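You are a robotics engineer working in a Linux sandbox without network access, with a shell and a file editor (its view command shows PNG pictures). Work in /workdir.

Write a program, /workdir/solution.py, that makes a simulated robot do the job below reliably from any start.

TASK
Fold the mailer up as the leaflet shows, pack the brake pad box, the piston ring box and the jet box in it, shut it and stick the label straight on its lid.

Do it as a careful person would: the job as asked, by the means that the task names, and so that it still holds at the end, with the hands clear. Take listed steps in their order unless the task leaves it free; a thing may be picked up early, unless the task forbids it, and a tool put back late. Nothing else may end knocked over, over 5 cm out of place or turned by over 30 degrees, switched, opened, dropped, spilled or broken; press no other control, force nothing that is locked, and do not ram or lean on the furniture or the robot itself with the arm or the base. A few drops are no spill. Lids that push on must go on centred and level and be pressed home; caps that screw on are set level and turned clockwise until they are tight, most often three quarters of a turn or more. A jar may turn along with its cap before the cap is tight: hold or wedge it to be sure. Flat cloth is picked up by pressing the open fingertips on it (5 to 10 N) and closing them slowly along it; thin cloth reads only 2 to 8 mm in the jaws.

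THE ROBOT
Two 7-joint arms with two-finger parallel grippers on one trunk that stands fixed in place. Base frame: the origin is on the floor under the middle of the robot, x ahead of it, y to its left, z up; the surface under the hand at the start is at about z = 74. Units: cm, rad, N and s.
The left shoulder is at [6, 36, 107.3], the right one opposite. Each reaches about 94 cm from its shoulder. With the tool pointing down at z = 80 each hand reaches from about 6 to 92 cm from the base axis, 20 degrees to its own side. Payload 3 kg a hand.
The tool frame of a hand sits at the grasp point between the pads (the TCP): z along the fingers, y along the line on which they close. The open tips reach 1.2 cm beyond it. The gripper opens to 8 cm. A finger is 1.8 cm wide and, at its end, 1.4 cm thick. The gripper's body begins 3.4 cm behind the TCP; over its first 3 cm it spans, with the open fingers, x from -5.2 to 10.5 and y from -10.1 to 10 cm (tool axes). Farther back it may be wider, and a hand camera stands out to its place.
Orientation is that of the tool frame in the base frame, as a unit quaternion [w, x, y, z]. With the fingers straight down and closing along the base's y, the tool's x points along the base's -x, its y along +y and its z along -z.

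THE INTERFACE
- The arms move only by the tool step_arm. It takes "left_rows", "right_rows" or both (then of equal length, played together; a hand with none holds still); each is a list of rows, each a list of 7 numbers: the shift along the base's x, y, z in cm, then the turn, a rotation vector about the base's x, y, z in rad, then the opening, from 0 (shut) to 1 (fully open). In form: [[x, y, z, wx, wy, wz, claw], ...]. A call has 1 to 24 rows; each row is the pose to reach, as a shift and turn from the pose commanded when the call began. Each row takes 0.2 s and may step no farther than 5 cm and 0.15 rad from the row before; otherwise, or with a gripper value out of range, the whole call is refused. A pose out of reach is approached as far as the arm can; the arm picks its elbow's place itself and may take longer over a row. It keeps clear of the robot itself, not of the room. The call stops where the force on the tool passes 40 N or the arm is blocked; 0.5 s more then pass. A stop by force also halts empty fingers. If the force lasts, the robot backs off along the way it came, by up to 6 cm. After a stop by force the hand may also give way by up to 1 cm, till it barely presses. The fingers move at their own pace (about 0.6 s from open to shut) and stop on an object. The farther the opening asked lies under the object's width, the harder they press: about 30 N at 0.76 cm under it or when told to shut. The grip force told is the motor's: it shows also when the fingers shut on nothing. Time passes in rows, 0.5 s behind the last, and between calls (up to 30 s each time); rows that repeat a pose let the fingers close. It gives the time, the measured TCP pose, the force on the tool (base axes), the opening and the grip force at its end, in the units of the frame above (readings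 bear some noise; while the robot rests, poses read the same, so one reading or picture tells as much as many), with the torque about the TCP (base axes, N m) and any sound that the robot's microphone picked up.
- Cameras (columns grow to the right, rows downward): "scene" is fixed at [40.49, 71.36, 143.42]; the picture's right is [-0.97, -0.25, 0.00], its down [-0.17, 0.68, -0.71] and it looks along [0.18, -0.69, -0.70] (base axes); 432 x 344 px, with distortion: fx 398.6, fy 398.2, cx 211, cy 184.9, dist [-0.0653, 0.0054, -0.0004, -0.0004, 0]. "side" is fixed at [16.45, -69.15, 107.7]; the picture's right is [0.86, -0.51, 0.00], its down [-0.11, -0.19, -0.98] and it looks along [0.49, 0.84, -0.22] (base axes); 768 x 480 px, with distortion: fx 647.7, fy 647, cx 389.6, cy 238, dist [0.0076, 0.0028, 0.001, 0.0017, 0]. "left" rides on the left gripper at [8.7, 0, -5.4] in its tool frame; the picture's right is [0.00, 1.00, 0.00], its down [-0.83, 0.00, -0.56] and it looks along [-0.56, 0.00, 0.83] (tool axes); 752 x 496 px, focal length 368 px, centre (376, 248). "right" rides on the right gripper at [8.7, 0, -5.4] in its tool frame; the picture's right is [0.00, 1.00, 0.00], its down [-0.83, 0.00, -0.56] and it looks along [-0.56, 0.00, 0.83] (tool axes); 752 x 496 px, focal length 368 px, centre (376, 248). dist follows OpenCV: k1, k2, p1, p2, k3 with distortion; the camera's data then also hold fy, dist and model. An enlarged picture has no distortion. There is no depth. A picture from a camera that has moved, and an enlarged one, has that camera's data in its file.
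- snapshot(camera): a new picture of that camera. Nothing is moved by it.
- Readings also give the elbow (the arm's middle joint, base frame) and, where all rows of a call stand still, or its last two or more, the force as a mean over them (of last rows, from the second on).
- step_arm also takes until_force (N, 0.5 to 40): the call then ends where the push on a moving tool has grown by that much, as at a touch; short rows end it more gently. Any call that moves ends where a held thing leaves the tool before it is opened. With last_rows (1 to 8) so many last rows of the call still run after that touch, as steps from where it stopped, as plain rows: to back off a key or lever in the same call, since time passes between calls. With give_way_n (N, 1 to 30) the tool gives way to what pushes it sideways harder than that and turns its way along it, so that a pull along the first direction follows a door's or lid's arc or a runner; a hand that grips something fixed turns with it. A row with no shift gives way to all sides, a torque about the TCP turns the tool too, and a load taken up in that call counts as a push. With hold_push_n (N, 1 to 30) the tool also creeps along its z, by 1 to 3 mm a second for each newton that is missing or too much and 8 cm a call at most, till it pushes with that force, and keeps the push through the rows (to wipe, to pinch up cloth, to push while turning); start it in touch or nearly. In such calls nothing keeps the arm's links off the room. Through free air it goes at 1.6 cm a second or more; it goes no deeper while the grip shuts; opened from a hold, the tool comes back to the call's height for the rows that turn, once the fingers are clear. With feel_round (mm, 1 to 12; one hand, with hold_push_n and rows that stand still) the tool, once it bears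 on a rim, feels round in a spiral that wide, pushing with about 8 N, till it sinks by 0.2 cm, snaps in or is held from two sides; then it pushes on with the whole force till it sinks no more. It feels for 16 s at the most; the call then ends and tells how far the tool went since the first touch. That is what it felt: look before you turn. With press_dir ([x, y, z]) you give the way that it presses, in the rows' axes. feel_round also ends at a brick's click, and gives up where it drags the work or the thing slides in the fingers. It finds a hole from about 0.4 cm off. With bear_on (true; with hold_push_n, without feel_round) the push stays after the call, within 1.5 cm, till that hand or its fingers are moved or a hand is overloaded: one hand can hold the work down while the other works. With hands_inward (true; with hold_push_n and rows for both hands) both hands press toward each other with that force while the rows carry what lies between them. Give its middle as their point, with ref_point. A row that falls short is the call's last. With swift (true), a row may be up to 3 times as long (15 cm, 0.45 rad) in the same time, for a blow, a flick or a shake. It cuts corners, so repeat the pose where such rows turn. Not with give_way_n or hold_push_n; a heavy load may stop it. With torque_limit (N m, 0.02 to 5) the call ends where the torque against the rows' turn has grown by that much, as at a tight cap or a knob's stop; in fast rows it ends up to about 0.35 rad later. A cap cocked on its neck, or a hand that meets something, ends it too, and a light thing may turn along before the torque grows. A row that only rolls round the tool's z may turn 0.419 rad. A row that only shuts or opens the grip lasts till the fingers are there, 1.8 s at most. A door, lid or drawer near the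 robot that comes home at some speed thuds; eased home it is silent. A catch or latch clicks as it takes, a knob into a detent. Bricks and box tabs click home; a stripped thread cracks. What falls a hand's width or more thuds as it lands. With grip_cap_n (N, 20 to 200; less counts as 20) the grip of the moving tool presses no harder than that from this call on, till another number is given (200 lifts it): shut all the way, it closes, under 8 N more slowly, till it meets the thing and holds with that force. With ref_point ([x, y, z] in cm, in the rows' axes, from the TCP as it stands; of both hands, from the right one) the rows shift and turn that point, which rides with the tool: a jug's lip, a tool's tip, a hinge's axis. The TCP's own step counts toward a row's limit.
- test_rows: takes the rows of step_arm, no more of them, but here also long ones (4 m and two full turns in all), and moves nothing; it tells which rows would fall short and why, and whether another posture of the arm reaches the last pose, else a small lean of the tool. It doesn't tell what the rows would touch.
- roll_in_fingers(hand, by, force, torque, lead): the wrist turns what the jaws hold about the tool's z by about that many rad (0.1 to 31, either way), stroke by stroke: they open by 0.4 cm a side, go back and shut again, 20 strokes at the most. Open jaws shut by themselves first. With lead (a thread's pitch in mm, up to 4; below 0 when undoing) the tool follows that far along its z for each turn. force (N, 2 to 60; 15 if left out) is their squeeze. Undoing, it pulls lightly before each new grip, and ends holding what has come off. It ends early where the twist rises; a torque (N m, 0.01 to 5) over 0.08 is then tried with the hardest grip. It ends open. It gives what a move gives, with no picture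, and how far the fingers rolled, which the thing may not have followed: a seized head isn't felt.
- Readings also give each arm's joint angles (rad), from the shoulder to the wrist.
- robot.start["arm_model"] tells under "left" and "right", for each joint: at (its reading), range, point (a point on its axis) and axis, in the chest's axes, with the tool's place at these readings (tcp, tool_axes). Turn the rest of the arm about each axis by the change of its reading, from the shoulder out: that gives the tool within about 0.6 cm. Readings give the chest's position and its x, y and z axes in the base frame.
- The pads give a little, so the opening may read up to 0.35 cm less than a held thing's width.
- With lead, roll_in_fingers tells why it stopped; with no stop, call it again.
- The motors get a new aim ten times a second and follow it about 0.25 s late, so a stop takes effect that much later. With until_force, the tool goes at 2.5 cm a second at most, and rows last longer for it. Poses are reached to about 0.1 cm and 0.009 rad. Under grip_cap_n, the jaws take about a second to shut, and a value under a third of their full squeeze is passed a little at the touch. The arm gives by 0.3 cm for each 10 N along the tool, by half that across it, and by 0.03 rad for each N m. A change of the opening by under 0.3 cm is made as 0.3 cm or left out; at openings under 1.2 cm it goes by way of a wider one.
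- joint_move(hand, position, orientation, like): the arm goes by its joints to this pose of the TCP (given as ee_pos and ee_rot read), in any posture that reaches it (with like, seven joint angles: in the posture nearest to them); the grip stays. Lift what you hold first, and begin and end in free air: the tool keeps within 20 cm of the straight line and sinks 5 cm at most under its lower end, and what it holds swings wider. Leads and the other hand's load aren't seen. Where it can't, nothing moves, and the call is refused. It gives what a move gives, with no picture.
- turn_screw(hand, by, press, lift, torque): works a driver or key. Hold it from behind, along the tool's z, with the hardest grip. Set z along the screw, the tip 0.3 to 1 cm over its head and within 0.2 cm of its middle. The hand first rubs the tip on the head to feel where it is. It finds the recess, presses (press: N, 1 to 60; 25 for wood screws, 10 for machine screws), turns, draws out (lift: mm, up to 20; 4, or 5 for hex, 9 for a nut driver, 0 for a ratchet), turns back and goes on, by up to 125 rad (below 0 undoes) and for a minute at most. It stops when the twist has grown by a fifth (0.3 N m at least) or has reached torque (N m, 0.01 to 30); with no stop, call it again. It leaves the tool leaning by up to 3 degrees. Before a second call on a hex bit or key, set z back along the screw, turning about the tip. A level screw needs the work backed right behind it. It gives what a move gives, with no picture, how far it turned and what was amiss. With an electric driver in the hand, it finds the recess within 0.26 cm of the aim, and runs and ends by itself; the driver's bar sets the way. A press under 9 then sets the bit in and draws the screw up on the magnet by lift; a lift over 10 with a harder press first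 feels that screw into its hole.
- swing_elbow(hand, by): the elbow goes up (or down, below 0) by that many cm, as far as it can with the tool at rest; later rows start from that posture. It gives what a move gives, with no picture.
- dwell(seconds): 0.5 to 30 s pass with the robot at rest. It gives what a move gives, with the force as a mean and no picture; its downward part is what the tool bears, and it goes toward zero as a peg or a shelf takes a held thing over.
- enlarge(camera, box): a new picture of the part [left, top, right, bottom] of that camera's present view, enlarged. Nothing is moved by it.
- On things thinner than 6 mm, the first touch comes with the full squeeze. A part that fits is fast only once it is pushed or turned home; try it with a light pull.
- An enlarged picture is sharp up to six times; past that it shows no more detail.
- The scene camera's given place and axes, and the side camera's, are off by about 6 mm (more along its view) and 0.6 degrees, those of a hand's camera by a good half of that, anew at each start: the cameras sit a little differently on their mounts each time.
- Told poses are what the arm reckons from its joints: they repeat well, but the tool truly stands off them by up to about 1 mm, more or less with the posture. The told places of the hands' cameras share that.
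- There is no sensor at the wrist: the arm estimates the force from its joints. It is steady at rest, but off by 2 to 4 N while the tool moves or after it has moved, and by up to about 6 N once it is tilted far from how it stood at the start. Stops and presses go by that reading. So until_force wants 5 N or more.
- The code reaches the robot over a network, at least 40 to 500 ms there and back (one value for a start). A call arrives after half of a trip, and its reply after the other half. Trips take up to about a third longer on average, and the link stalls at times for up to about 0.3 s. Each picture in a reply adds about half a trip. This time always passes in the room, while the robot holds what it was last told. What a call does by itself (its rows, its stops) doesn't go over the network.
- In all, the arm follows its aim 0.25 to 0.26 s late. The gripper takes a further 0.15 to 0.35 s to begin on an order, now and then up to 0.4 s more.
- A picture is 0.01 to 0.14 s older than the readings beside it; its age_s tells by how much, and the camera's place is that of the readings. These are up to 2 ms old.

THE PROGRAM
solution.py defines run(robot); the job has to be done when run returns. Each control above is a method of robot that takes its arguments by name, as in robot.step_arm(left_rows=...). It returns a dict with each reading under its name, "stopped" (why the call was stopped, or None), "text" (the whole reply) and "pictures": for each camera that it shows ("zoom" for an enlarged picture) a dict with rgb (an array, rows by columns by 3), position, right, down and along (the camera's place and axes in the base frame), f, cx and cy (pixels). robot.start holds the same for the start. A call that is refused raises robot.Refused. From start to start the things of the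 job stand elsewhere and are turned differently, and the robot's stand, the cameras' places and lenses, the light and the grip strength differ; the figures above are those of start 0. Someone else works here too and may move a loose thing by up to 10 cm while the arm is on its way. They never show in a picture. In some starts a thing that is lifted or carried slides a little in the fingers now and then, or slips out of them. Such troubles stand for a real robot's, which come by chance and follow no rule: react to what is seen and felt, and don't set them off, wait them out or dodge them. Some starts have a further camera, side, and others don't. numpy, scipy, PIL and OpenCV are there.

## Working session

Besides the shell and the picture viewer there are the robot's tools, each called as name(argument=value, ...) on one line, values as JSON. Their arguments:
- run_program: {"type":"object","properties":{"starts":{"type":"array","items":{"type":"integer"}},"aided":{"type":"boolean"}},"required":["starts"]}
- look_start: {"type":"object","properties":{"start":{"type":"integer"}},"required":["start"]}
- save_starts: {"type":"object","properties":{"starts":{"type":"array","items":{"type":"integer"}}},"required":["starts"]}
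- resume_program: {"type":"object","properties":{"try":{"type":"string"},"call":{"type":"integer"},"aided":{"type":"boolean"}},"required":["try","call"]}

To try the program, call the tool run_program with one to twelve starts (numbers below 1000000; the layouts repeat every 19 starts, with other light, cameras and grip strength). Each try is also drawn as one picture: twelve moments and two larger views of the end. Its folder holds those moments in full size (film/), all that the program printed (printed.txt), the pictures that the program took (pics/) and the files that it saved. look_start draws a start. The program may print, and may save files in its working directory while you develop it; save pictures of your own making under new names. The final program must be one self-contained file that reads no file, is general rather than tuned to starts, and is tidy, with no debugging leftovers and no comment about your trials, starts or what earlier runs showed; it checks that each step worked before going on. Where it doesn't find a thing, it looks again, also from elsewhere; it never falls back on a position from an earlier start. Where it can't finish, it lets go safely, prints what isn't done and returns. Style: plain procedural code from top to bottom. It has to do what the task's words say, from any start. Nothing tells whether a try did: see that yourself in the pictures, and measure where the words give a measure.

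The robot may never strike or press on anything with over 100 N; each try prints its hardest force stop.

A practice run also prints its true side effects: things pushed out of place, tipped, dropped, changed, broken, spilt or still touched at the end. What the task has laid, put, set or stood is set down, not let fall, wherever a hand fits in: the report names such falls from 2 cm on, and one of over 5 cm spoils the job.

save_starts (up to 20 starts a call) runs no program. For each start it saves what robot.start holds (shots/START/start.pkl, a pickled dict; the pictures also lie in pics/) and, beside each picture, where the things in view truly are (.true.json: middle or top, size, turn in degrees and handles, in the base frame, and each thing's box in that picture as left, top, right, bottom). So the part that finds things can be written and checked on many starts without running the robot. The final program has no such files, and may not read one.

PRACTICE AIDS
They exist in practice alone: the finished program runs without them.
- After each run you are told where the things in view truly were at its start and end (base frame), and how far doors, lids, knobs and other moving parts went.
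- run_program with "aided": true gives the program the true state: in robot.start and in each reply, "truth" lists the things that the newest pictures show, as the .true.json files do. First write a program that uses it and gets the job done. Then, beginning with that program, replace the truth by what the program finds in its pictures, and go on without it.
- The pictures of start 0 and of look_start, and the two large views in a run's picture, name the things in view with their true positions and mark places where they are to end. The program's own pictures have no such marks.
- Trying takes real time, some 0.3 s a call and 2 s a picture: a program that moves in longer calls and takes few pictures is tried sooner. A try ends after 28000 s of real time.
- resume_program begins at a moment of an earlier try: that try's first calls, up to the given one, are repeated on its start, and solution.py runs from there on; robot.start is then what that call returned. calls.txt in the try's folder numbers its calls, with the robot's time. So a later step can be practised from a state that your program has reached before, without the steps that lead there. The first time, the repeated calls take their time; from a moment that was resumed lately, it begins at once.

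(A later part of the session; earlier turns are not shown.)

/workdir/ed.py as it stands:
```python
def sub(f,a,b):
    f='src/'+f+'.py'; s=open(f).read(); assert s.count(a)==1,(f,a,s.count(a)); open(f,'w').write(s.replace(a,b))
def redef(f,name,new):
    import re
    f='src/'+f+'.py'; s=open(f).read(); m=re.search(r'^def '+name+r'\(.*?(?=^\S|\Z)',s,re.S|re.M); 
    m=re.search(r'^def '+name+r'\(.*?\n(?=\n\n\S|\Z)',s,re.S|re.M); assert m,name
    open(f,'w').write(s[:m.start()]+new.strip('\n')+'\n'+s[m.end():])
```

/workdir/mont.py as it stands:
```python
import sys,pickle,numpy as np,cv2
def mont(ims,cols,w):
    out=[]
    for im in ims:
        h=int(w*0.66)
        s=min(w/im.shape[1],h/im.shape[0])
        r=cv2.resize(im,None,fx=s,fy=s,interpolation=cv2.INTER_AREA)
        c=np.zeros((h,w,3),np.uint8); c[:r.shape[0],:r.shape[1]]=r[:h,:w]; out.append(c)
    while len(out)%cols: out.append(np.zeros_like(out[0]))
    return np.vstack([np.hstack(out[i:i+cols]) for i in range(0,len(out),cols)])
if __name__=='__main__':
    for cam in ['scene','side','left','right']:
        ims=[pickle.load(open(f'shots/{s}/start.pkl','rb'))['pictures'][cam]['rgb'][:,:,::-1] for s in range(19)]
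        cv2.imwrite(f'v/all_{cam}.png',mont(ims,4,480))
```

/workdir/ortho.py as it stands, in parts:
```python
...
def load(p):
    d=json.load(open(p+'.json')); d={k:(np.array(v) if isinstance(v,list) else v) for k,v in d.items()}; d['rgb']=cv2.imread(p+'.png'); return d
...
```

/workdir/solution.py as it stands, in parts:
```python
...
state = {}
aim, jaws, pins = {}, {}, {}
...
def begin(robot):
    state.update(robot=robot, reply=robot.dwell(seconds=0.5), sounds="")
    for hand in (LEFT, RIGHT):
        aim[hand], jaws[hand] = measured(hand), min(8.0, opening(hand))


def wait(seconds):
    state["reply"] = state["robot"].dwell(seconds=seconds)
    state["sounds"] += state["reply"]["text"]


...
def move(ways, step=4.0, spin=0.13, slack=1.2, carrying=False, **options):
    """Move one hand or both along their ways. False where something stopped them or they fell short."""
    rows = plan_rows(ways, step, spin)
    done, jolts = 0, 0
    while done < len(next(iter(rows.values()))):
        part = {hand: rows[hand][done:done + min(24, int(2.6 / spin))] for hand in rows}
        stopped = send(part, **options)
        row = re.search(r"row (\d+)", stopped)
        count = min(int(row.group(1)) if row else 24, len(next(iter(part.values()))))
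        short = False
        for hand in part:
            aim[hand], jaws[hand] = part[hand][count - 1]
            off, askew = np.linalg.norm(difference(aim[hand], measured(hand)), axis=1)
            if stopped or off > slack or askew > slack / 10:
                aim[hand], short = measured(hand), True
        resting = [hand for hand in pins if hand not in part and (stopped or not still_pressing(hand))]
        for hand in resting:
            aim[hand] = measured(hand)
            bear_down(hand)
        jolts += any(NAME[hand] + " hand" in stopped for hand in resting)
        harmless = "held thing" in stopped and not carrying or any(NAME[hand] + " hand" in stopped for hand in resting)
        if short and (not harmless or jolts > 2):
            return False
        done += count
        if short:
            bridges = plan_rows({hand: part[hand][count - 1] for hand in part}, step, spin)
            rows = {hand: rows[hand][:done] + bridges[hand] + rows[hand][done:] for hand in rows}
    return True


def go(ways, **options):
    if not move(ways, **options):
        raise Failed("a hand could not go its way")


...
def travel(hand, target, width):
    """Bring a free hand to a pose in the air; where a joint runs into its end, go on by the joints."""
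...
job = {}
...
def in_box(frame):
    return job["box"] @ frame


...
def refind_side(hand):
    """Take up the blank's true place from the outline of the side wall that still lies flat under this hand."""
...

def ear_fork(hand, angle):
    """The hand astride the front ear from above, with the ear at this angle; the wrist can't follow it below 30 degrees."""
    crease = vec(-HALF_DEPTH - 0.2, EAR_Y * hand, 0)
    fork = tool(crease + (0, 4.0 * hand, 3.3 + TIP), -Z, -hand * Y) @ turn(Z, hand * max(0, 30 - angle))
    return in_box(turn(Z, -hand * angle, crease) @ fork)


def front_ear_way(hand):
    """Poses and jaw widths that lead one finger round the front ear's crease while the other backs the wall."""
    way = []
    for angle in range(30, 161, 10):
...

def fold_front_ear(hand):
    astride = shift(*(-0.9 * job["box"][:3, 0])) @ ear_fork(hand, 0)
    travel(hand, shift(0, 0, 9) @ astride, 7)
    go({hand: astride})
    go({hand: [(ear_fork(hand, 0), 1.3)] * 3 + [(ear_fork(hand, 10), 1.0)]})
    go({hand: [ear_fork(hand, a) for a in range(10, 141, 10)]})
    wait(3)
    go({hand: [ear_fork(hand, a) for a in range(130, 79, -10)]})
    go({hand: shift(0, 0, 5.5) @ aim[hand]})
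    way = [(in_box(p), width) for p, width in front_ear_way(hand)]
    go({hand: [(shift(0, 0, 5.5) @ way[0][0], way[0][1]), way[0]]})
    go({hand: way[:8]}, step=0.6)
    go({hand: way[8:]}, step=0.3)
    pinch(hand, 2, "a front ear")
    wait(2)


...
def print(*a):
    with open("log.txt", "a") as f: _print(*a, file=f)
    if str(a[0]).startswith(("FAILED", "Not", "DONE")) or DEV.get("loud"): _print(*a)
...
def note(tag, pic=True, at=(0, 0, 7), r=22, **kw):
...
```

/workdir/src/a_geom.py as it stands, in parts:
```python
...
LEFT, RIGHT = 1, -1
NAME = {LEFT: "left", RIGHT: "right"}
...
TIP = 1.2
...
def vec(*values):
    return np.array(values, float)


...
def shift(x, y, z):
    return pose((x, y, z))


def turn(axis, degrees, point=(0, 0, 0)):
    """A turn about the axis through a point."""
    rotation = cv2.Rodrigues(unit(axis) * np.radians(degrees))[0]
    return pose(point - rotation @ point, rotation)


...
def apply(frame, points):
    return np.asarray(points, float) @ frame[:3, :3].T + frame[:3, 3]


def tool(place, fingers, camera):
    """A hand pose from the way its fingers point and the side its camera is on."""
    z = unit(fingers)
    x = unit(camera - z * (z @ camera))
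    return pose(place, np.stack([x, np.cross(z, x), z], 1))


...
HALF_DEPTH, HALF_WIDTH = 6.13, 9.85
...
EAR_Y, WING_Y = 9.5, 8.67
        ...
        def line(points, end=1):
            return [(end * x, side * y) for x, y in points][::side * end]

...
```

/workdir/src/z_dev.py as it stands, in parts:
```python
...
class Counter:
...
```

```bash
cd /workdir && ls runs/093_start110/*.jpg; sed -n 1,90p src/d_fold.py
```

```text
runs/093_start110/m0.jpg
runs/093_start110/m1.jpg
runs/093_start110/m2.jpg
runs/093_start110/m3.jpg


# ---------------------------------------------------------------- finding the blank

TABLE = 74.0
job = {}


def survey():
    """Look over the table from three pairs of places, find the blank and calibrate the cameras on it."""
    for ahead, aside in ((0, 0), (-8, 0), (6, 8), (6, -8)):
        views = []
        for place, fingers, camera in (((48, 21, 44), (sin(12), 0, -cos(12)), (-1, 0, 0)),
                                       ((44, 17, 32), -Z, Y), ((55, 19, 34), -Z, (1, 0.4, 0))):
            go({hand: (tool(vec(*place) * (1, hand, 1) + (ahead, aside, TABLE), vec(*fingers), vec(*camera) * (1, hand, 1)), 8)
                for hand in (LEFT, RIGHT)})
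            views += [look(LEFT), look(RIGHT)]
        frame, _ = search_outline(views[2:], BLANK_OUTLINE, TABLE, ((0, 110), (-60, 60)), 0.4, range(-44, 45, 2))
        job["box"], share = calibrate(views, frame)
        job["edge"], contrast = find_table_edge(views, job["box"])
        note("survey", pic=False, share=share, contrast=contrast, edge=job["edge"][0, 3])
        go({hand: tool((44, 24 * hand, TABLE + 30), -Z, hand * Y) for hand in (LEFT, RIGHT)})
        if share > 0.55:
            return
    raise Failed("the blank was not found")


def locate_label():
    """Find the label on its feeder from high up, and make sure of it from close above."""
    level, edge = TABLE + FEEDER_TOP, job["edge"][0, 3]
    for x, y in ((20, -26), (20, -40), (8, -30), (30, -18)):
        go({RIGHT: (tool((edge + x, job["box"][1, 3] + y, TABLE + 40), -Z, -X), 8)})
        frame, _ = find_label(look(RIGHT), level, ((edge + 8, edge + 48), (-62, job["box"][1, 3])))
        go({RIGHT: frame @ tool((-4, 0, 18), -Z, -X)})
        job["label"], share = find_label(look(RIGHT), level, [(middle - 14, middle + 14) for middle in frame[:2, 3]])
        note("label", pic=False, xy=job["label"][:2, 3], yaw=yaw_of(job["label"]), share=share)
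        if share > 0.75:
            return
    raise Failed("the label was not found")


def within_reach(hand, place):
    """Whether a hand that points down at this place is far enough from its shoulder for the elbow to bend so far."""
    return np.linalg.norm(place[:2] - SHOULDER * (1, hand)) > 27


def feeder_in(frame):
    """Points that cover the label and its feeder from above, in this frame."""
    parts = (((-1.85, -6, 0), (9.95, 6, 0)), ((-4.25, -3, 0), (0, 3, 0)))
    return apply(inverse(frame), np.vstack([filled(job["label"], *part) for part in parts]))


def flipping_place():
    """Where to flip the base: so far forward that the tuck flap is within reach and the side wall clears the feeder."""
    askew = max(0, yaw_of(inverse(job["edge"]) @ job["box"]))
    for pull in np.arange(0, 20, 0.5):
        place = job["box"] @ shift(-pull, 0, 0) @ turn(Z, -askew, vec(28, 0, 0))
        crease = apply(place, (HALF_DEPTH, 0, 0))[0]
        x, y, _ = feeder_in(place).T
        if crease < job["edge"][0, 3] + 5 or crease < 45 and np.all((x > 16.5) | (y < -26.5)):
            break
    return place


def folding_places(middle):
    """Where to fold the front ears, where the rest, and how far aside that is to leave room in front of the feeder."""
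    at_edge = job["edge"] @ shift(HALF_DEPTH + 1.2, apply(inverse(job["edge"]), middle)[1], 0)
    for aside in np.arange(0, 8.6, 0.5):
        place = at_edge @ shift(0, aside, 0)
        x, y, _ = feeder_in(place).T
        roomy = np.hypot((x - 16.7).clip(0), (np.abs(y + 19) - 8).clip(0)).min() > 1.8
        if roomy and within_reach(RIGHT, apply(place, (-8, -13.7, 0))):
            break
    for first in [place] + [at_edge @ shift(inward, 0, 0) for inward in np.arange(0, 9, 0.5)]:
        if all(within_reach(hand, apply(first, (-8, 13.7 * hand, 0))) for hand in (LEFT, RIGHT)):
            break
    return first, place, aside


def in_box(frame):
    return job["box"] @ frame


def leave(hand, way):
    """Draw a hand off what it pressed on, and take up its measured place again."""
    pins.pop(hand, None)
    go({hand: shift(*way) @ aim[hand]}, slack=2.5)
    aim[hand] = measured(hand)
```

```bash
cd /workdir && cat > probe.py <<'E'
import numpy as np, cv2
def run(robot):
    t = robot.start["text"]
    print(" | ".join(l for l in t.split("\n") if not l.startswith(("chest", "truth", "left_wrist", "right_wrist", "left_ee_rot", "right_ee_rot", "left_elbow", "right_elbow")))[:900])
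    ims = [cv2.resize(robot.snapshot(camera=c)["pictures"][c]["rgb"], (640, 420)) for c in ("left", "right", "scene", "side")]
    cv2.imwrite("p.jpg", np.vstack([np.hstack(ims[:2]), np.hstack(ims[2:])])[:, :, ::-1])
E
cp probe.py solution.py
```

```text
(no output)
```

resume_program(try="092_start113", call=113)

```text
start 113: the program ran to its end; ended at 275 s after 4 calls; force stops 0; side effects: parcel left inner is still touched; picture: runs/094_start113/film.png
truly, at the start (base frame, cm): mailer middle [36.3, -1.9, 74.1], turned -100.0 degrees; brake pad box middle [52.9, 22.3, 74.9], turned -3.0 degrees; mailer inside top [36.7, -2.0, 74.3], turned -100.0 degrees; piston ring box middle [65.9, 21.7, 74.8], turned -139.0 degrees; jet box middle [59.7, 13.0, 74.8], turned -101.0 degrees; label middle [51.9, -28.8, 81.5], turned -112.0 degrees; label feeder middle [55.6, -30.3, 77.7], turned -112.0 degrees; mailer right lid wing middle [53.3, -16.4, 74.1], turned to 0.0 degrees (shut 90.0, open 0.0); mailer right back ear middle [43.6, -15.6, 74.1], turned to 0.0 degrees (shut 90.0, open 0.0); mailer tuck flap middle [64.3, -6.8, 74.1], turned to -0.0 degrees (shut 90.0, open 0.0); mailer lid middle [55.2, -5.2, 74.1], turned to -0.0 degrees (shut 90.0, open 0.0); mailer left inner wall middle [40.0, 18.9, 74.1], turned to 0.0 degrees (shut 90.0, open 0.0); mailer left wall top middle [39.3, 15.1, 74.1], turned to 0.0 degrees (shut 90.0, open 0.0); mailer back wall middle [45.9, -3.6, 74.1], turned to -0.0 degrees (shut 90.0, open 0.0); mailer leaflet middle [82.6, -3.0, 88.5], turned -90.0 degrees; mailer left outer wall middle [38.6, 11.3, 74.1], turned to 0.0 degrees (shut 90.0, open 0.0)
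truly, at the end (base frame, cm): mailer middle [33.3, -2.1, 74.2], turned -90.0 degrees; brake pad box middle [52.9, 22.3, 74.9], turned -3.0 degrees; piston ring box middle [65.9, 21.7, 74.8], turned -139.0 degrees; jet box middle [59.7, 13.0, 74.8], turned -101.0 degrees; label middle [51.9, -28.8, 81.5], turned -112.0 degrees; mailer right front ear middle [25.6, -14.0, 77.5], turned to -29.3 degrees (shut 90.0, open 0.0); mailer left inner wall middle [33.3, 19.0, 74.1], turned to 0.3 degrees (shut 90.0, open 0.0); mailer left wall top middle [33.3, 15.2, 74.1], turned to -0.3 degrees (shut 90.0, open 0.0); mailer left outer wall middle [33.3, 11.3, 74.2], turned to 0.0 degrees (shut 90.0, open 0.0); mailer right outer wall middle [33.3, -15.5, 74.2], turned to 0.0 degrees (shut 90.0, open 0.0); mailer right wall top middle [33.3, -19.4, 74.2], turned to -0.2 degrees (shut 90.0, open 0.0); mailer left back ear middle [41.0, 10.2, 77.2], turned to 0.5 degrees (shut 90.0, open 0.0); mailer right inner wall middle [33.3, -23.2, 74.2], turned to 0.2 degrees (shut 90.0, open 0.0); mailer front wall middle [27.0, -2.1, 77.7], turned to 87.3 degrees (shut 90.0, open 0.0); mailer right back ear middle [41.0, -14.3, 77.2], turned to 0.1 degrees (shut 90.0, open 0.0); mailer left lid wing middle [45.4, 9.3, 85.8], turned to 1.0 degrees (shut 90.0, open 0.0)
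truly, parts that move: mailer right lid wing turns from 90 (shut) to 0 (open) degrees: 0 at the start, 0 to 0.1 on the way, 0.1 at the end; mailer right back ear turns from 90 (shut) to 0 (open) degrees: 0 at the start, 0 to 0.1 on the way, 0.1 at the end; mailer tuck flap turns from 90 (shut) to 0 (open) degrees: -0 at the start, -0 to 0.1 on the way, 0 at the end; mailer lid turns from 90 (shut) to 0 (open) degrees: -0 at the start, -0 to 3 on the way, 0.1 at the end; mailer left inner wall turns from 90 (shut) to 0 (open) degrees: 0 at the start, 0 to 0.9 on the way, 0.3 at the end; mailer left wall top turns from 90 (shut) to 0 (open) degrees: 0 at the start, -0.3 to 0.5 on the way, -0.3 at the end; mailer back wall turns from 90 (shut) to 0 (open) degrees: -0 at the start, -0 to 132.9 on the way, 62.5 at the end; mailer left outer wall turns from 90 (shut) to 0 (open) degrees: 0 at the start, -1.7 to 0.2 on the way, 0 at the end
clock: 273.8 | left_ee_pos: [34.12, 17.55, 75.5] | left_contact_force: [-6.8, 2.9, 21.3] | left_still pressing with: 22 | left_opening: 6.97 | left_finger_force: 0.4 | left_joint angles: [0.55, 0.316, -0.01, 2.852, -0.152, -0.026, -0.881] | right_ee_pos: [26.16, -15.78, 78.58] | right_contact_force: [-1.8, 0.1, 0.6] | right_opening: 6.99 | right_finger_force: 0.1 | right_joint angles: [-0.648, -0.716, 1.899, 2.878, 1.587, 0.668, 0.806] | right joints allow a turn about the tool's z of: [1.222, -4.363]
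```

resume_program(try="092_start113", call=114)

```text
start 113: the program ran to its end; ended at 277 s after 4 calls; force stops 1, the hardest at 52 N; side effects: parcel right front ear is still touched; parcel left inner is still touched; picture: runs/095_start113/film.png
truly, at the start (base frame, cm): mailer middle [36.3, -1.9, 74.1], turned -100.0 degrees; brake pad box middle [52.9, 22.3, 74.9], turned -3.0 degrees; mailer inside top [36.7, -2.0, 74.3], turned -100.0 degrees; piston ring box middle [65.9, 21.7, 74.8], turned -139.0 degrees; jet box middle [59.7, 13.0, 74.8], turned -101.0 degrees; label middle [51.9, -28.8, 81.5], turned -112.0 degrees; label feeder middle [55.6, -30.3, 77.7], turned -112.0 degrees; mailer right lid wing middle [53.3, -16.4, 74.1], turned to 0.0 degrees (shut 90.0, open 0.0); mailer right back ear middle [43.6, -15.6, 74.1], turned to 0.0 degrees (shut 90.0, open 0.0); mailer tuck flap middle [64.3, -6.8, 74.1], turned to -0.0 degrees (shut 90.0, open 0.0); mailer lid middle [55.2, -5.2, 74.1], turned to -0.0 degrees (shut 90.0, open 0.0); mailer left inner wall middle [40.0, 18.9, 74.1], turned to 0.0 degrees (shut 90.0, open 0.0); mailer left wall top middle [39.3, 15.1, 74.1], turned to 0.0 degrees (shut 90.0, open 0.0); mailer back wall middle [45.9, -3.6, 74.1], turned to -0.0 degrees (shut 90.0, open 0.0); mailer leaflet middle [82.6, -3.0, 88.5], turned -90.0 degrees; mailer left outer wall middle [38.6, 11.3, 74.1], turned to 0.0 degrees (shut 90.0, open 0.0)
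truly, at the end (base frame, cm): mailer middle [34.9, -1.0, 74.1], turned -87.0 degrees; brake pad box middle [52.9, 22.3, 74.9], turned -3.0 degrees; piston ring box middle [65.9, 21.7, 74.8], turned -139.0 degrees; jet box middle [59.7, 13.0, 74.8], turned -101.0 degrees; label middle [51.9, -28.8, 81.5], turned -112.0 degrees; mailer left wall top middle [34.0, 16.3, 74.2], turned to -0.1 degrees (shut 90.0, open 0.0); mailer left inner wall middle [33.8, 20.1, 74.1], turned to 0.1 degrees (shut 90.0, open 0.0); mailer right front ear middle [27.9, -13.2, 77.6], turned to -32.1 degrees (shut 90.0, open 0.0); mailer left outer wall middle [34.2, 12.4, 74.2], turned to 0.0 degrees (shut 90.0, open 0.0); mailer right outer wall middle [35.6, -14.4, 74.2], turned to 0.0 degrees (shut 90.0, open 0.0); mailer left back ear middle [41.9, 11.7, 77.2], turned to 0.5 degrees (shut 90.0, open 0.0); mailer right wall top middle [35.8, -18.3, 74.2], turned to -0.2 degrees (shut 90.0, open 0.0); mailer right inner wall middle [36.0, -22.1, 74.2], turned to 0.2 degrees (shut 90.0, open 0.0); mailer front wall middle [28.7, -1.3, 77.7], turned to 89.6 degrees (shut 90.0, open 0.0); mailer right back ear middle [43.3, -12.8, 77.2], turned to 0.1 degrees (shut 90.0, open 0.0); mailer left lid wing middle [46.4, 11.0, 85.8], turned to 1.0 degrees (shut 90.0, open 0.0)
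truly, parts that move: mailer right lid wing turns from 90 (shut) to 0 (open) degrees: 0 at the start, 0 to 0 on the way, 0 at the end; mailer right back ear turns from 90 (shut) to 0 (open) degrees: 0 at the start, 0 to 0.1 on the way, 0.1 at the end; mailer tuck flap turns from 90 (shut) to 0 (open) degrees: -0 at the start, -0 to -0 on the way, -0 at the end; mailer lid turns from 90 (shut) to 0 (open) degrees: -0 at the start, -0 to -0 on the way, -0 at the end; mailer left inner wall turns from 90 (shut) to 0 (open) degrees: 0 at the start, 0 to 0.3 on the way, 0.1 at the end; mailer left wall top turns from 90 (shut) to 0 (open) degrees: 0 at the start, -0.3 to 0 on the way, -0.1 at the end; mailer back wall turns from 90 (shut) to 0 (open) degrees: -0 at the start, -0 to -0 on the way, -0 at the end; mailer left outer wall turns from 90 (shut) to 0 (open) degrees: 0 at the start, 0 to 0 on the way, 0 at the end
clock: 275.3 | left_ee_pos: [34.25, 17.62, 75.54] | left_contact_force: [1.1, 0.8, 2.8] | left_opening: 6.94 | left_finger_force: 0.2 | left_joint angles: [0.552, 0.314, -0.014, 2.852, -0.152, -0.026, -0.881] | right_ee_pos: [27.05, -16.09, 78.65] | right_contact_force: [-0.3, 1.4, 1.5] | right_opening: 1.03 | right_finger_force: 0.1 | right_joint angles: [-0.682, -0.724, 1.895, 2.868, 1.567, 0.681, 0.785] | right joints allow a turn about the tool's z of: [1.222, -4.363] | stops so far: 1, the hardest at 52 N | stopped in row 4 (left hand): the force on the tool passed its limit at 52 N (the readings are from after the stop); the commanded pose is now the measured one
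```

resume_program(try="092_start113", call=119)

```text
start 113: the program ran to its end; ended at 288 s after 4 calls; force stops 2, the hardest at 52 N; side effects: parcel left roll is still touched; parcel left inner is still touched; picture: runs/096_start113/film.png
truly, at the start (base frame, cm): mailer middle [36.3, -1.9, 74.1], turned -100.0 degrees; brake pad box middle [52.9, 22.3, 74.9], turned -3.0 degrees; mailer inside top [36.7, -2.0, 74.3], turned -100.0 degrees; piston ring box middle [65.9, 21.7, 74.8], turned -139.0 degrees; jet box middle [59.7, 13.0, 74.8], turned -101.0 degrees; label middle [51.9, -28.8, 81.5], turned -112.0 degrees; label feeder middle [55.6, -30.3, 77.7], turned -112.0 degrees; mailer right lid wing middle [53.3, -16.4, 74.1], turned to 0.0 degrees (shut 90.0, open 0.0); mailer right back ear middle [43.6, -15.6, 74.1], turned to 0.0 degrees (shut 90.0, open 0.0); mailer tuck flap middle [64.3, -6.8, 74.1], turned to -0.0 degrees (shut 90.0, open 0.0); mailer lid middle [55.2, -5.2, 74.1], turned to -0.0 degrees (shut 90.0, open 0.0); mailer left inner wall middle [40.0, 18.9, 74.1], turned to 0.0 degrees (shut 90.0, open 0.0); mailer left wall top middle [39.3, 15.1, 74.1], turned to 0.0 degrees (shut 90.0, open 0.0); mailer back wall middle [45.9, -3.6, 74.1], turned to -0.0 degrees (shut 90.0, open 0.0); mailer leaflet middle [82.6, -3.0, 88.5], turned -90.0 degrees; mailer left outer wall middle [38.6, 11.3, 74.1], turned to 0.0 degrees (shut 90.0, open 0.0)
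truly, at the end (base frame, cm): mailer middle [34.1, 0.0, 74.2], turned -90.0 degrees; brake pad box middle [52.9, 22.3, 74.9], turned -3.0 degrees; piston ring box middle [65.9, 21.7, 74.8], turned -139.0 degrees; jet box middle [59.7, 13.0, 74.8], turned -101.0 degrees; label middle [51.9, -28.8, 81.5], turned -112.0 degrees; mailer left wall top middle [34.2, 17.3, 74.1], turned to -0.1 degrees (shut 90.0, open 0.0); mailer left inner wall middle [34.3, 21.2, 74.1], turned to 0.1 degrees (shut 90.0, open 0.0); mailer right front ear middle [27.2, -12.2, 77.5], turned to 3.3 degrees (shut 90.0, open 0.0); mailer left outer wall middle [34.2, 13.4, 74.1], turned to -0.0 degrees (shut 90.0, open 0.0); mailer right outer wall middle [34.0, -13.4, 74.2], turned to 0.0 degrees (shut 90.0, open 0.0); mailer front wall middle [27.1, 0.1, 77.6], turned to 76.8 degrees (shut 90.0, open 0.0); mailer left back ear middle [41.9, 12.2, 77.2], turned to 0.5 degrees (shut 90.0, open 0.0); mailer left front ear middle [29.9, 9.1, 78.1], turned to 99.5 degrees (shut 90.0, open 0.0); mailer right wall top middle [34.0, -17.2, 74.2], turned to -0.2 degrees (shut 90.0, open 0.0); mailer right back ear middle [41.7, -12.3, 77.2], turned to 0.1 degrees (shut 90.0, open 0.0); mailer right inner wall middle [33.9, -21.1, 74.2], turned to 0.2 degrees (shut 90.0, open 0.0)
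truly, parts that move: mailer right lid wing turns from 90 (shut) to 0 (open) degrees: 0 at the start, 0 to 0 on the way, 0 at the end; mailer right back ear turns from 90 (shut) to 0 (open) degrees: 0 at the start, 0 to 0.1 on the way, 0.1 at the end; mailer tuck flap turns from 90 (shut) to 0 (open) degrees: -0 at the start, -0 to -0 on the way, -0 at the end; mailer lid turns from 90 (shut) to 0 (open) degrees: -0 at the start, -0 to -0 on the way, -0 at the end; mailer left inner wall turns from 90 (shut) to 0 (open) degrees: 0 at the start, 0 to 0.3 on the way, 0.1 at the end; mailer left wall top turns from 90 (shut) to 0 (open) degrees: 0 at the start, -0.3 to 0 on the way, -0.1 at the end; mailer back wall turns from 90 (shut) to 0 (open) degrees: -0 at the start, -0 to 62.9 on the way, 62.9 at the end; mailer left outer wall turns from 90 (shut) to 0 (open) degrees: 0 at the start, 0 to 0 on the way, -0 at the end
clock: 286.9 | left_ee_pos: [34.36, 18.03, 75.51] | left_contact_force: [-4.6, 3.9, 21.9] | left_still pressing with: 22 | left_opening: 6.94 | left_finger_force: 0.2 | left_joint angles: [0.538, 0.314, -0.014, 2.852, -0.162, -0.024, -0.89] | right_ee_pos: [29.51, -8.79, 78.52] | right_contact_force: [-1.0, 0.1, 0.8] | right_opening: 1.0 | right_finger_force: 0.1 | right_joint angles: [-0.819, -0.723, 1.99, 2.683, 1.428, 0.651, -0.979] | right joints allow a turn about the tool's z of: [2.967, -3.316] | stops so far: 2, the hardest at 52 N
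```

```bash
cd /workdir && python3 - <<'E'
import glob,re,collections,os
C=collections.Counter(); N=0
for d in sorted(glob.glob('runs/0[6-9]*_start*')):
    if not os.path.exists(d+'/log.txt'): continue
    L=open(d+'/log.txt').read().split('\n')
    if any('ear set' in l for l in L): N+=1
    last=''
    for i,l in enumerate(L):
        m=re.match(r'\[(\d+)\] ([^:]*):',l)
        if m: last=m.group(2)
        if l.startswith('  #') and 'stopped' in l:
            nxt=next((re.match(r'\[(\d+)\] ([^:]*):',k).group(2) for k in L[i:] if re.match(r'\[(\d+)\] ([^:]*):',k)),'')
            kind='force' if 'force on' in l else 'held' if 'held thing' in l else l[20:60]
            row=re.search(r'row (\d+)',l)
            C[(last,nxt,kind,row and row.group(1) if 'front ear' in nxt else '')]+=1
print(N)
for k,v in sorted(C.items(),key=lambda kv:-kv[1])[:28]: print(v,k)
E
grep -n "^EAR\|EAR_Y *=\|EAR_Y,\|^HALF\|^WALL\|^FINGER\|^TIP" src/a_geom.py src/b_vision*.py | head; grep -n "front ear\|\"ear\"\|'ear'" src/a_geom.py src/b_vision*.py | head; sed -n 108,185p src/d_fold.py; sed -n 382,407p src/d_fold.py
```

```text
55
41 ('140', 'off', 'held', '')
32 ('set', 'pinch a front ear', 'held', '4')
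12 ('opened', '140', 'held', '')
12 ('chosen', 'drawn', 'force', '')
11 ('side', 'pinch a front ear', 'held', '4')
9 ('set', 'pinch a front ear', 'force', '1')
8 ('hover', 'chosen', 'held', '')
5 ('side', 'pinch a front ear', 'force', '1')
5 ('set', 'pinch a front ear', 'held', '14')
5 ('140', '', 'held', '')
4 ('wing set', 'lid 58', 'held', '')
3 ('released', 'failed', 'force', '')
3 ('wall held', 'lid 50', 'held', '')
2 ('released', 'pinch a back ear', 'force', '')
2 ('pinch the tuck flap', 'pinch a wing', 'held', '')
2 ('side', 'pinch a back ear', 'force', '')
2 ('side', 'pinch a front ear', 'held', '3')
2 ('wall held', 'lid 50', 'force', '')
1 ('ear set', 'pinch a front ear', 'force', '11')
1 ('ear set', 'pinch a front ear', 'force', '1')
1 ('ear set', 'pinch a front ear', 'held', '3')
1 ('released', 'pinch a back ear', 'held', '')
1 ('ear set', 'pinch a back ear', 'held', '')
1 ('e55', 'e70', 'force', '')
1 ('lid 58', 'lid 66', 'held', '')
1 ('blank', 'pinch the front wall', 'force', '')
1 ('chosen', 'failed', 'w 18 (left hand): the arm was blocked (f', '')
1 ('pinch a front ear', 'ear set', 'force', '')
src/a_geom.py:14:TIP = 1.2
src/a_geom.py:15:FINGER = 1.4
src/a_geom.py:105:HALF_DEPTH, HALF_WIDTH = 6.13, 9.85
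src/a_geom.py:106:WALL, INNER_WALL = 7.07, 6.84
src/a_geom.py:107:EAR_Y, WING_Y = 9.5, 8.67
src/b_vision.py:5:FINGER_ROW = 0.68
src/a_geom.py:128:        add(("front ear", side), "front", (0, side * EAR_Y), (0, side), line(ear, -1))
def pinch(hand, layers, what):
    """Shut a hand on so many layers of card; a stop by force halts the fingers, so they may be told again."""
    for _ in range(3):
        set_jaws(hand, 0, grip_cap_n=200)
        note("pinch " + what)
        if -0.2 < opening(hand) - layers * CARD < 0.4:
            return
    raise Failed(f"the fingers missed {what}")


def overhang(point):
    return -apply(inverse(job["edge"]) @ job["box"], point)[0]


def view_pose(hand):
    return in_box(tool((0, 19.5 * hand, 27), -Z, hand * Y))


def refind_blank(hand):
    """Look at the flat blank again and take up its true place; how far that is from where it was thought to lie."""
    before, view = job["box"], look(hand)
    job["box"], share = fit_flat([view], before, BLANK_OUTLINE)
    if share < 0.5:
        window = [(middle - 48, middle + 48) for middle in before[:2, 3]]
        frame, _ = search_outline([view], BLANK_OUTLINE, TABLE, window, 0.4, range(-44, 45, 2))
        job["box"], share = max((job["box"], share), fit_flat([view], frame, BLANK_OUTLINE), key=lambda fit: fit[1])
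    note("blank", pic=False, share=share)
    return np.linalg.norm(job["box"][:3, 3] - before[:3, 3])


def refind_side(hand):
    """Take up the blank's true place from the outline of the side wall that still lies flat under this hand."""
    outline = side_outline(hand)
    for elsewhere in ((0, 0, 0), (0, 2 * hand, 6), (3, 4 * hand, 2)):
        travel(hand, shift(*elsewhere) @ view_pose(hand), 8)
        view = look(hand)
        frame, share = fit_flat([view], job["box"], outline)
        if share < 0.6:
            window = [(middle - 42, middle + 42) for middle in job["box"][:2, 3]]
            frame, _ = search_outline([view], outline, TABLE, window, 0.3, yaw_of(job["box"]) + np.arange(-20, 21, 2))
            frame, share = fit_flat([view], frame, outline)
        if share >= 0.6:
            job["box"] = frame
            note("side", pic=False, share=share)
            return
    raise Failed("the blank was lost from sight")


def drag_spot(hand, lean):
    """The hand on the side wall; leaning back, it leaves the front wall to the other."""
    nearer = max(0, hand * yaw_of(inverse(job["edge"]) @ job["box"]))
    return in_box(tool((-2.5 + 0.12 * lean + 0.2 * nearer, 12.0 * hand, CARD + 1.3), (-sin(lean), 0, -cos(lean)), -X))


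def pin_flat_blank(pin, lean):
    """Press on the blank, with a look before and after to see that it has stayed where it was."""
    for _ in range(5):
        go({pin: shift(0, 0, 3) @ drag_spot(pin, lean), -pin: view_pose(-pin)})
        if refind_blank(-pin) < 0.8:
            if touch_down(pin, drag_spot(pin, lean), 14) and refind_blank(-pin) < 1.5:
                return
            leave(pin, (0, 0, 3))
    raise Failed("the blank could not be held down")


def drag_blank(pin, lean):
    """Press on the blank and pull it forward until its front wall stands out over the table's edge."""
    pin_flat_blank(pin, lean)
    for _ in range(8):
        missing = 2.3 - overhang((-13.2, -7.5 * pin, 0))
        if missing < 0.3:
            return
        way = -min(missing, 4) * job["edge"][:3, 0]
        go({pin: shift(*(1.15 * way)) @ aim[pin]}, step=0.6, **pushing(pin))
        job["box"] = shift(*(0.9 * way)) @ job["box"]
        refind_blank(-pin)
    raise Failed("the blank did not slide to the table's edge")

    go({hand: [in_box(from_side(hand, 2, 11)), in_box(shift(0, 0, 1.6) @ from_side(hand, 2, 15.5, 36))] + way[:1] * 3}, step=1.0)
    go({hand: way[1:]}, step=0.6)
    pinch(hand, 2, "a back ear")


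def release_back_wall(hand):
    way = back_squeeze_way(hand)[::-1]
    go({hand: way}, step=0.8)
    go({hand: shift(*(4 * hand * job["box"][:3, 1] + 14 * Z)) @ aim[hand]})
    aim[hand] = measured(hand)
    note("released")


def slide_mailer(hand, place):
    """Slide the mailer to a place with the hand that holds it."""
    go({hand: place @ inverse(job["box"]) @ aim[hand]}, step=0.8)
    job["box"] = place


def change_pin(hand):
    """Hold the blank down with this hand and free the other."""
    pin_side_wall(hand)
    leave(-hand, (0, 0, 14))
    refind_side(-hand)
```

```bash
cd /workdir && cp -r src bak/src_092 && sed -n 108,135p src/a_geom.py && python3 - <<'E'
exec(open('ed.py').read())
redef('d_fold','ear_fork','''def ear_fork(hand, angle):
    """Pose and jaw width astride the front ear at this angle.

    The wrist can't follow the ear below 30 degrees, so there the outer finger leads it with its edge, and the jaws stay wider.
    """
    crease, askew = vec(-HALF_DEPTH - 0.2, EAR_Y * hand, 0), max(0, 30 - angle)
    width = np.interp(askew, (0, 10, 65), (1.0, 1.6, 7))
    edge = tool(crease + (-0.5 + askew / 150, (4.9 - askew / 150) * hand, 3.3 + TIP), -Z, -hand * Y)
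    return in_box(turn(Z, -hand * angle, crease) @ edge @ turn(Z, hand * askew) @ shift(0.9, -hand * width / 2, 0)), width
''')
sub('d_fold','''    astride = shift(*(-0.9 * job["box"][:3, 0])) @ ear_fork(hand, 0)
    travel(hand, shift(0, 0, 9) @ astride, 7)
    go({hand: astride})
    go({hand: [(ear_fork(hand, 0), 1.3)] * 3 + [(ear_fork(hand, 10), 1.0)]})
    go({hand: [ear_fork(hand, a) for a in range(10, 141, 10)]})
    wait(3)
    go({hand: [ear_fork(hand, a) for a in range(130, 79, -10)]})
    go({hand: shift(0, 0, 5.5) @ aim[hand]})
''','''    for _ in range(3):
        jolts = state["jolts"]
        crease_front_ear(hand)
        if state["jolts"] == jolts:
            break
        refind_side(hand)
''')
sub('d_fold','''def fold_front_ear(hand):
''','''def crease_front_ear(hand):
    astride, width = ear_fork(hand, -50)
    travel(hand, shift(0, 0, 9) @ astride, width)
    go({hand: [shift(0, 0, 4) @ astride, astride]}, step=1.5)
    go({hand: [ear_fork(hand, a) for a in range(-45, 31, 5)]})
    note("forked")
    go({hand: [ear_fork(hand, a) for a in range(40, 141, 10)]})
    wait(3)
    go({hand: [ear_fork(hand, a) for a in range(130, 79, -10)]})
    go({hand: shift(0, 0, 5.5) @ aim[hand]})


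def fold_front_ear(hand):
''')
sub('c_motion','sounds="")','sounds="", jolts=0)')
sub('c_motion','''    done, jolts = 0, 0
''','''    done, patience = 0, state["jolts"] + 2
''')
sub('c_motion','''        jolts += any(NAME[hand] + " hand" in stopped for hand in resting)
        harmless = "held thing" in stopped and not carrying or any(NAME[hand] + " hand" in stopped for hand in resting)
        if short and (not harmless or jolts > 2):
''','''        jolted = any(NAME[hand] + " hand" in stopped for hand in resting)
        state["jolts"] += jolted
        harmless = jolted or "held thing" in stopped and not carrying
        if short and (not harmless or state["jolts"] > patience):
''')
E
python3 build.py "..fold_front_ears" && python3 - <<'E'
import numpy as np
np.set_printoptions(precision=2,suppress=True)
exec(open('solution.py').read().split('# ---------------------------------------------------------------- dev only')[0])
job["box"]=np.eye(4)
for hand in (LEFT,RIGHT):
  cre=vec(-HALF_DEPTH-0.2,EAR_Y*hand,0)
  for a in (-50,-30,-10,10,20,30,90):
    f,w=ear_fork(hand,a)
    print(hand,a,round(w,1),'centre',(f[:3,3]-cre)[:2],'pads',[(apply(f,(x,s*w/2,0))-cre)[:2] for s in (1,-1) for x in (-0.9,0.9)])
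E
```

```text
LID_X, FLAP_X = 13.24, 25.23


def make_panels():
    panels = {"base": (None, None, None, [])}

    def add(name, parent, crease, way, *edges):
        panels[name] = (parent, vec(*crease, CARD / 2), vec(*way, 0), [np.array(e, float) for e in edges])

    add("front", "base", (-HALF_DEPTH, 0), (-1, 0), [(-13.2, 9.5), (-13.2, 1.1)], [(-13.2, -1.1), (-13.2, -9.5)])
    add("back", "base", (HALF_DEPTH, 0), (1, 0))
    add("lid", "back", (LID_X, 0), (1, 0))
    corner = [(FLAP_X, 8.2), (29.7, 8.2), (30.7, 7.93), (31.43, 7.2), (31.7, 6.2)]
    add("flap", "lid", (FLAP_X, 0), (1, 0), [(x, -y) for x, y in corner] + corner[::-1])
    ear = [(13.05, 9.5), (12.87, 12.6), (11.5, 15.2), (6.8, 15.2)]
    wing = [(24.6, WING_Y), (22.42, 14.83), (18.5, 14.83), (16.4, 13.3), (14.8, 11.8), (13.98, 10.5), (13.58, 9.2)]
    for side in (LEFT, RIGHT):
        def line(points, end=1):
            return [(end * x, side * y) for x, y in points][::side * end]

        add(("front ear", side), "front", (0, side * EAR_Y), (0, side), line(ear, -1))
        add(("back ear", side), "back", (0, side * EAR_Y), (0, side), line(ear))
        add(("wing", side), "lid", (0, side * WING_Y), (0, side), line(wing))
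        outer = [(6.28, 15.2), (6.28, 16.92)]
        add(("outer", side), "base", (0, side * HALF_WIDTH), (0, side), line(outer), line(outer, -1))
        add(("top", side), ("outer", side), (0, side * 16.92), (0, side))
        add(("inner", side), ("top", side), (0, side * 17.61), (0, side),
            line([(5.9, 17.61), (5.6, 24.45), (4.6, 24.45)]), line([(1.9, 24.45), (-1.9, 24.45)]),
1 -50 7.0 centre [-0.74  0.3 ] pads [array([-3.32,  2.83]), array([-4.22,  1.27]), array([ 2.74, -0.67]), array([ 1.84, -2.23])]
1 -30 6.5 centre [0.03 1.44] pads [array([-2.34,  3.85]), array([-3.24,  2.29]), array([3.3 , 0.59]), array([ 2.4 , -0.97])]
1 -10 4.5 centre [0.48 2.61] pads [array([-1.03,  4.52]), array([-1.93,  2.96]), array([2.9 , 2.25]), array([2.  , 0.69])]
1 10 2.6 centre [1.13 3.33] pads [array([0.47, 4.76]), array([-0.43,  3.2 ]), array([2.7 , 3.47]), array([1.8 , 1.91])]
1 20 1.6 centre [1.49 3.51] pads [array([1.25, 4.69]), array([0.35, 3.13]), array([2.63, 3.89]), array([1.73, 2.33])]
1 30 1.0 centre [2.   3.46] pads [array([2.02, 4.49]), array([1.12, 2.93]), array([2.88, 3.99]), array([1.98, 2.43])]
1 90 1.0 centre [4. 0.] pads [array([4.9, 0.5]), array([3.1, 0.5]), array([ 4.9, -0.5]), array([ 3.1, -0.5])]
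-1 -50 7.0 centre [-0.74 -0.3 ] pads [array([2.74, 0.67]), array([1.84, 2.23]), array([-3.32, -2.83]), array([-4.22, -1.27])]
-1 -30 6.5 centre [ 0.03 -1.44] pads [array([ 3.3 , -0.59]), array([2.4 , 0.97]), array([-2.34, -3.85]), array([-3.24, -2.29])]
-1 -10 4.5 centre [ 0.48 -2.61] pads [array([ 2.9 , -2.25]), array([ 2.  , -0.69]), array([-1.03, -4.52]), array([-1.93, -2.96])]
-1 10 2.6 centre [ 1.13 -3.33] pads [array([ 2.7 , -3.47]), array([ 1.8 , -1.91]), array([ 0.47, -4.76]), array([-0.43, -3.2 ])]
-1 20 1.6 centre [ 1.49 -3.51] pads [array([ 2.63, -3.89]), array([ 1.73, -2.33]), array([ 1.25, -4.69]), array([ 0.35, -3.13])]
-1 30 1.0 centre [ 2.   -3.46] pads [array([ 2.88, -3.99]), array([ 1.98, -2.43]), array([ 2.02, -4.49]), array([ 1.12, -2.93])]
-1 90 1.0 centre [4. 0.] pads [array([4.9, 0.5]), array([3.1, 0.5]), array([ 4.9, -0.5]), array([ 3.1, -0.5])]
```

```bash
cd /workdir && python3 - <<'E'
import glob,re,json,os,cv2,numpy as np
from mont import mont
seen={}
for d in sorted(glob.glob('runs/0[6-9]*_start*'))[::-1]:
    s=int(d.split('start')[1])%19
    if s in seen or not os.path.exists(d+'/log.txt'): continue
    t=open(d+'/log.txt').read(); m=re.search(r'edge=([\d.]+)',t)
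    if not m or 'chosen' not in t: continue
    for f in sorted(glob.glob(d+'/pics/*_left.json')):
        j=json.load(open(f))
        if abs(j['position'][2]-119.5)<0.6 and j['along'][0]>0.4:
            seen[s]=(f,float(m.group(1)),j); break
ims=[]
for s in sorted(seen)[:20]:
    f,e,j=seen[s]; im=cv2.imread(f[:-4]+'png')
    def pr(p):
        p=np.array(p)-j['position']; z=p@j['along']; return (int(j['cx']+j['f']*(p@j['right'])/z),int(j['cy']+j['f']*(p@j['down'])/z))
    for dx,c in ((60,(0,255,0)),(65,(0,0,255))): cv2.line(im,pr((e+dx,-30,74)),pr((e+dx,60,74)),c,1)
    im=im[150:420,150:560].copy(); cv2.putText(im,f'{s} {e}',(5,20),0,0.7,(0,255,255),2); ims.append(im)
cv2.imwrite('v/a.png',mont(ims,4,400)); print(sorted(seen))
E
grep "edge=" runs/093_start110/log.txt
```

```text
[1, 2, 4, 6, 7, 8, 11, 15, 18]
[11] survey:  M=[-0.  -0.   0.  -0.3  0. ] | L[-3 -5  0] 7.99 R[2 2 2] 7.99 share=1.0 contrast=0.18 edge=30.7
```

View /workdir/v/a.png

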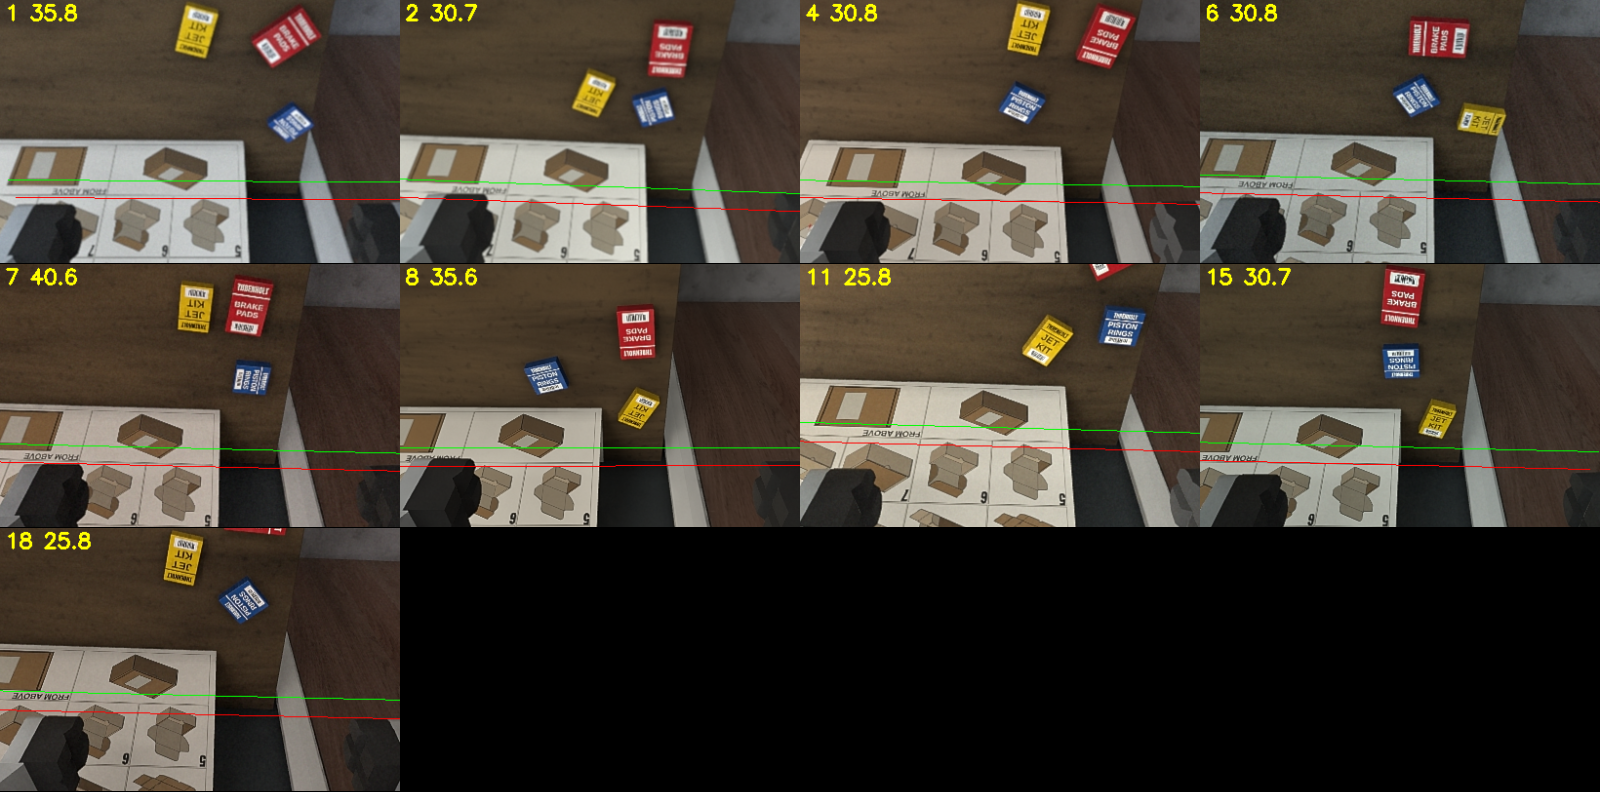

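```bash
cd /workdir && python3 - <<'E'
import json,cv2,numpy as np
f='runs/092_start110/pics/326_left'
j=json.load(open(f+'.json')); im=cv2.imread(f+'.png')
P,R,D,A=[np.array(j[k]) for k in('position','right','down','along')]
def ray(u,v): return A+R*(u-j['cx'])/j['f']+D*(v-j['cy'])/j['f']
def lev(u,v,z): r=ray(u,v); return P+r*(z-P[2])/r[2]
print('door foot',lev(600,187,0),lev(460,185,0))
print('bench back',lev(400,350,74),lev(60,351,74))
def pr(p):
    p=np.array(p)-P; z=p@A; return (int(j['cx']+j['f']*(p@R)/z),int(j['cy']+j['f']*(p@D)/z))
cv2.imwrite('v/a.png',np.hstack([cv2.resize(im[150:496,300:640],None,fx=2,fy=2),cv2.resize(cv2.imread('runs/092_start110/film/11_819s.png'),(1000,692))]))
E
```

```text
door foot [ 94.81782832 105.13253026   0.        ] [94.53650295 55.56893159  0.        ]
bench back [94.12816455 30.40920771 74.        ] [ 95.01153519 -32.41422981  74.        ]
```

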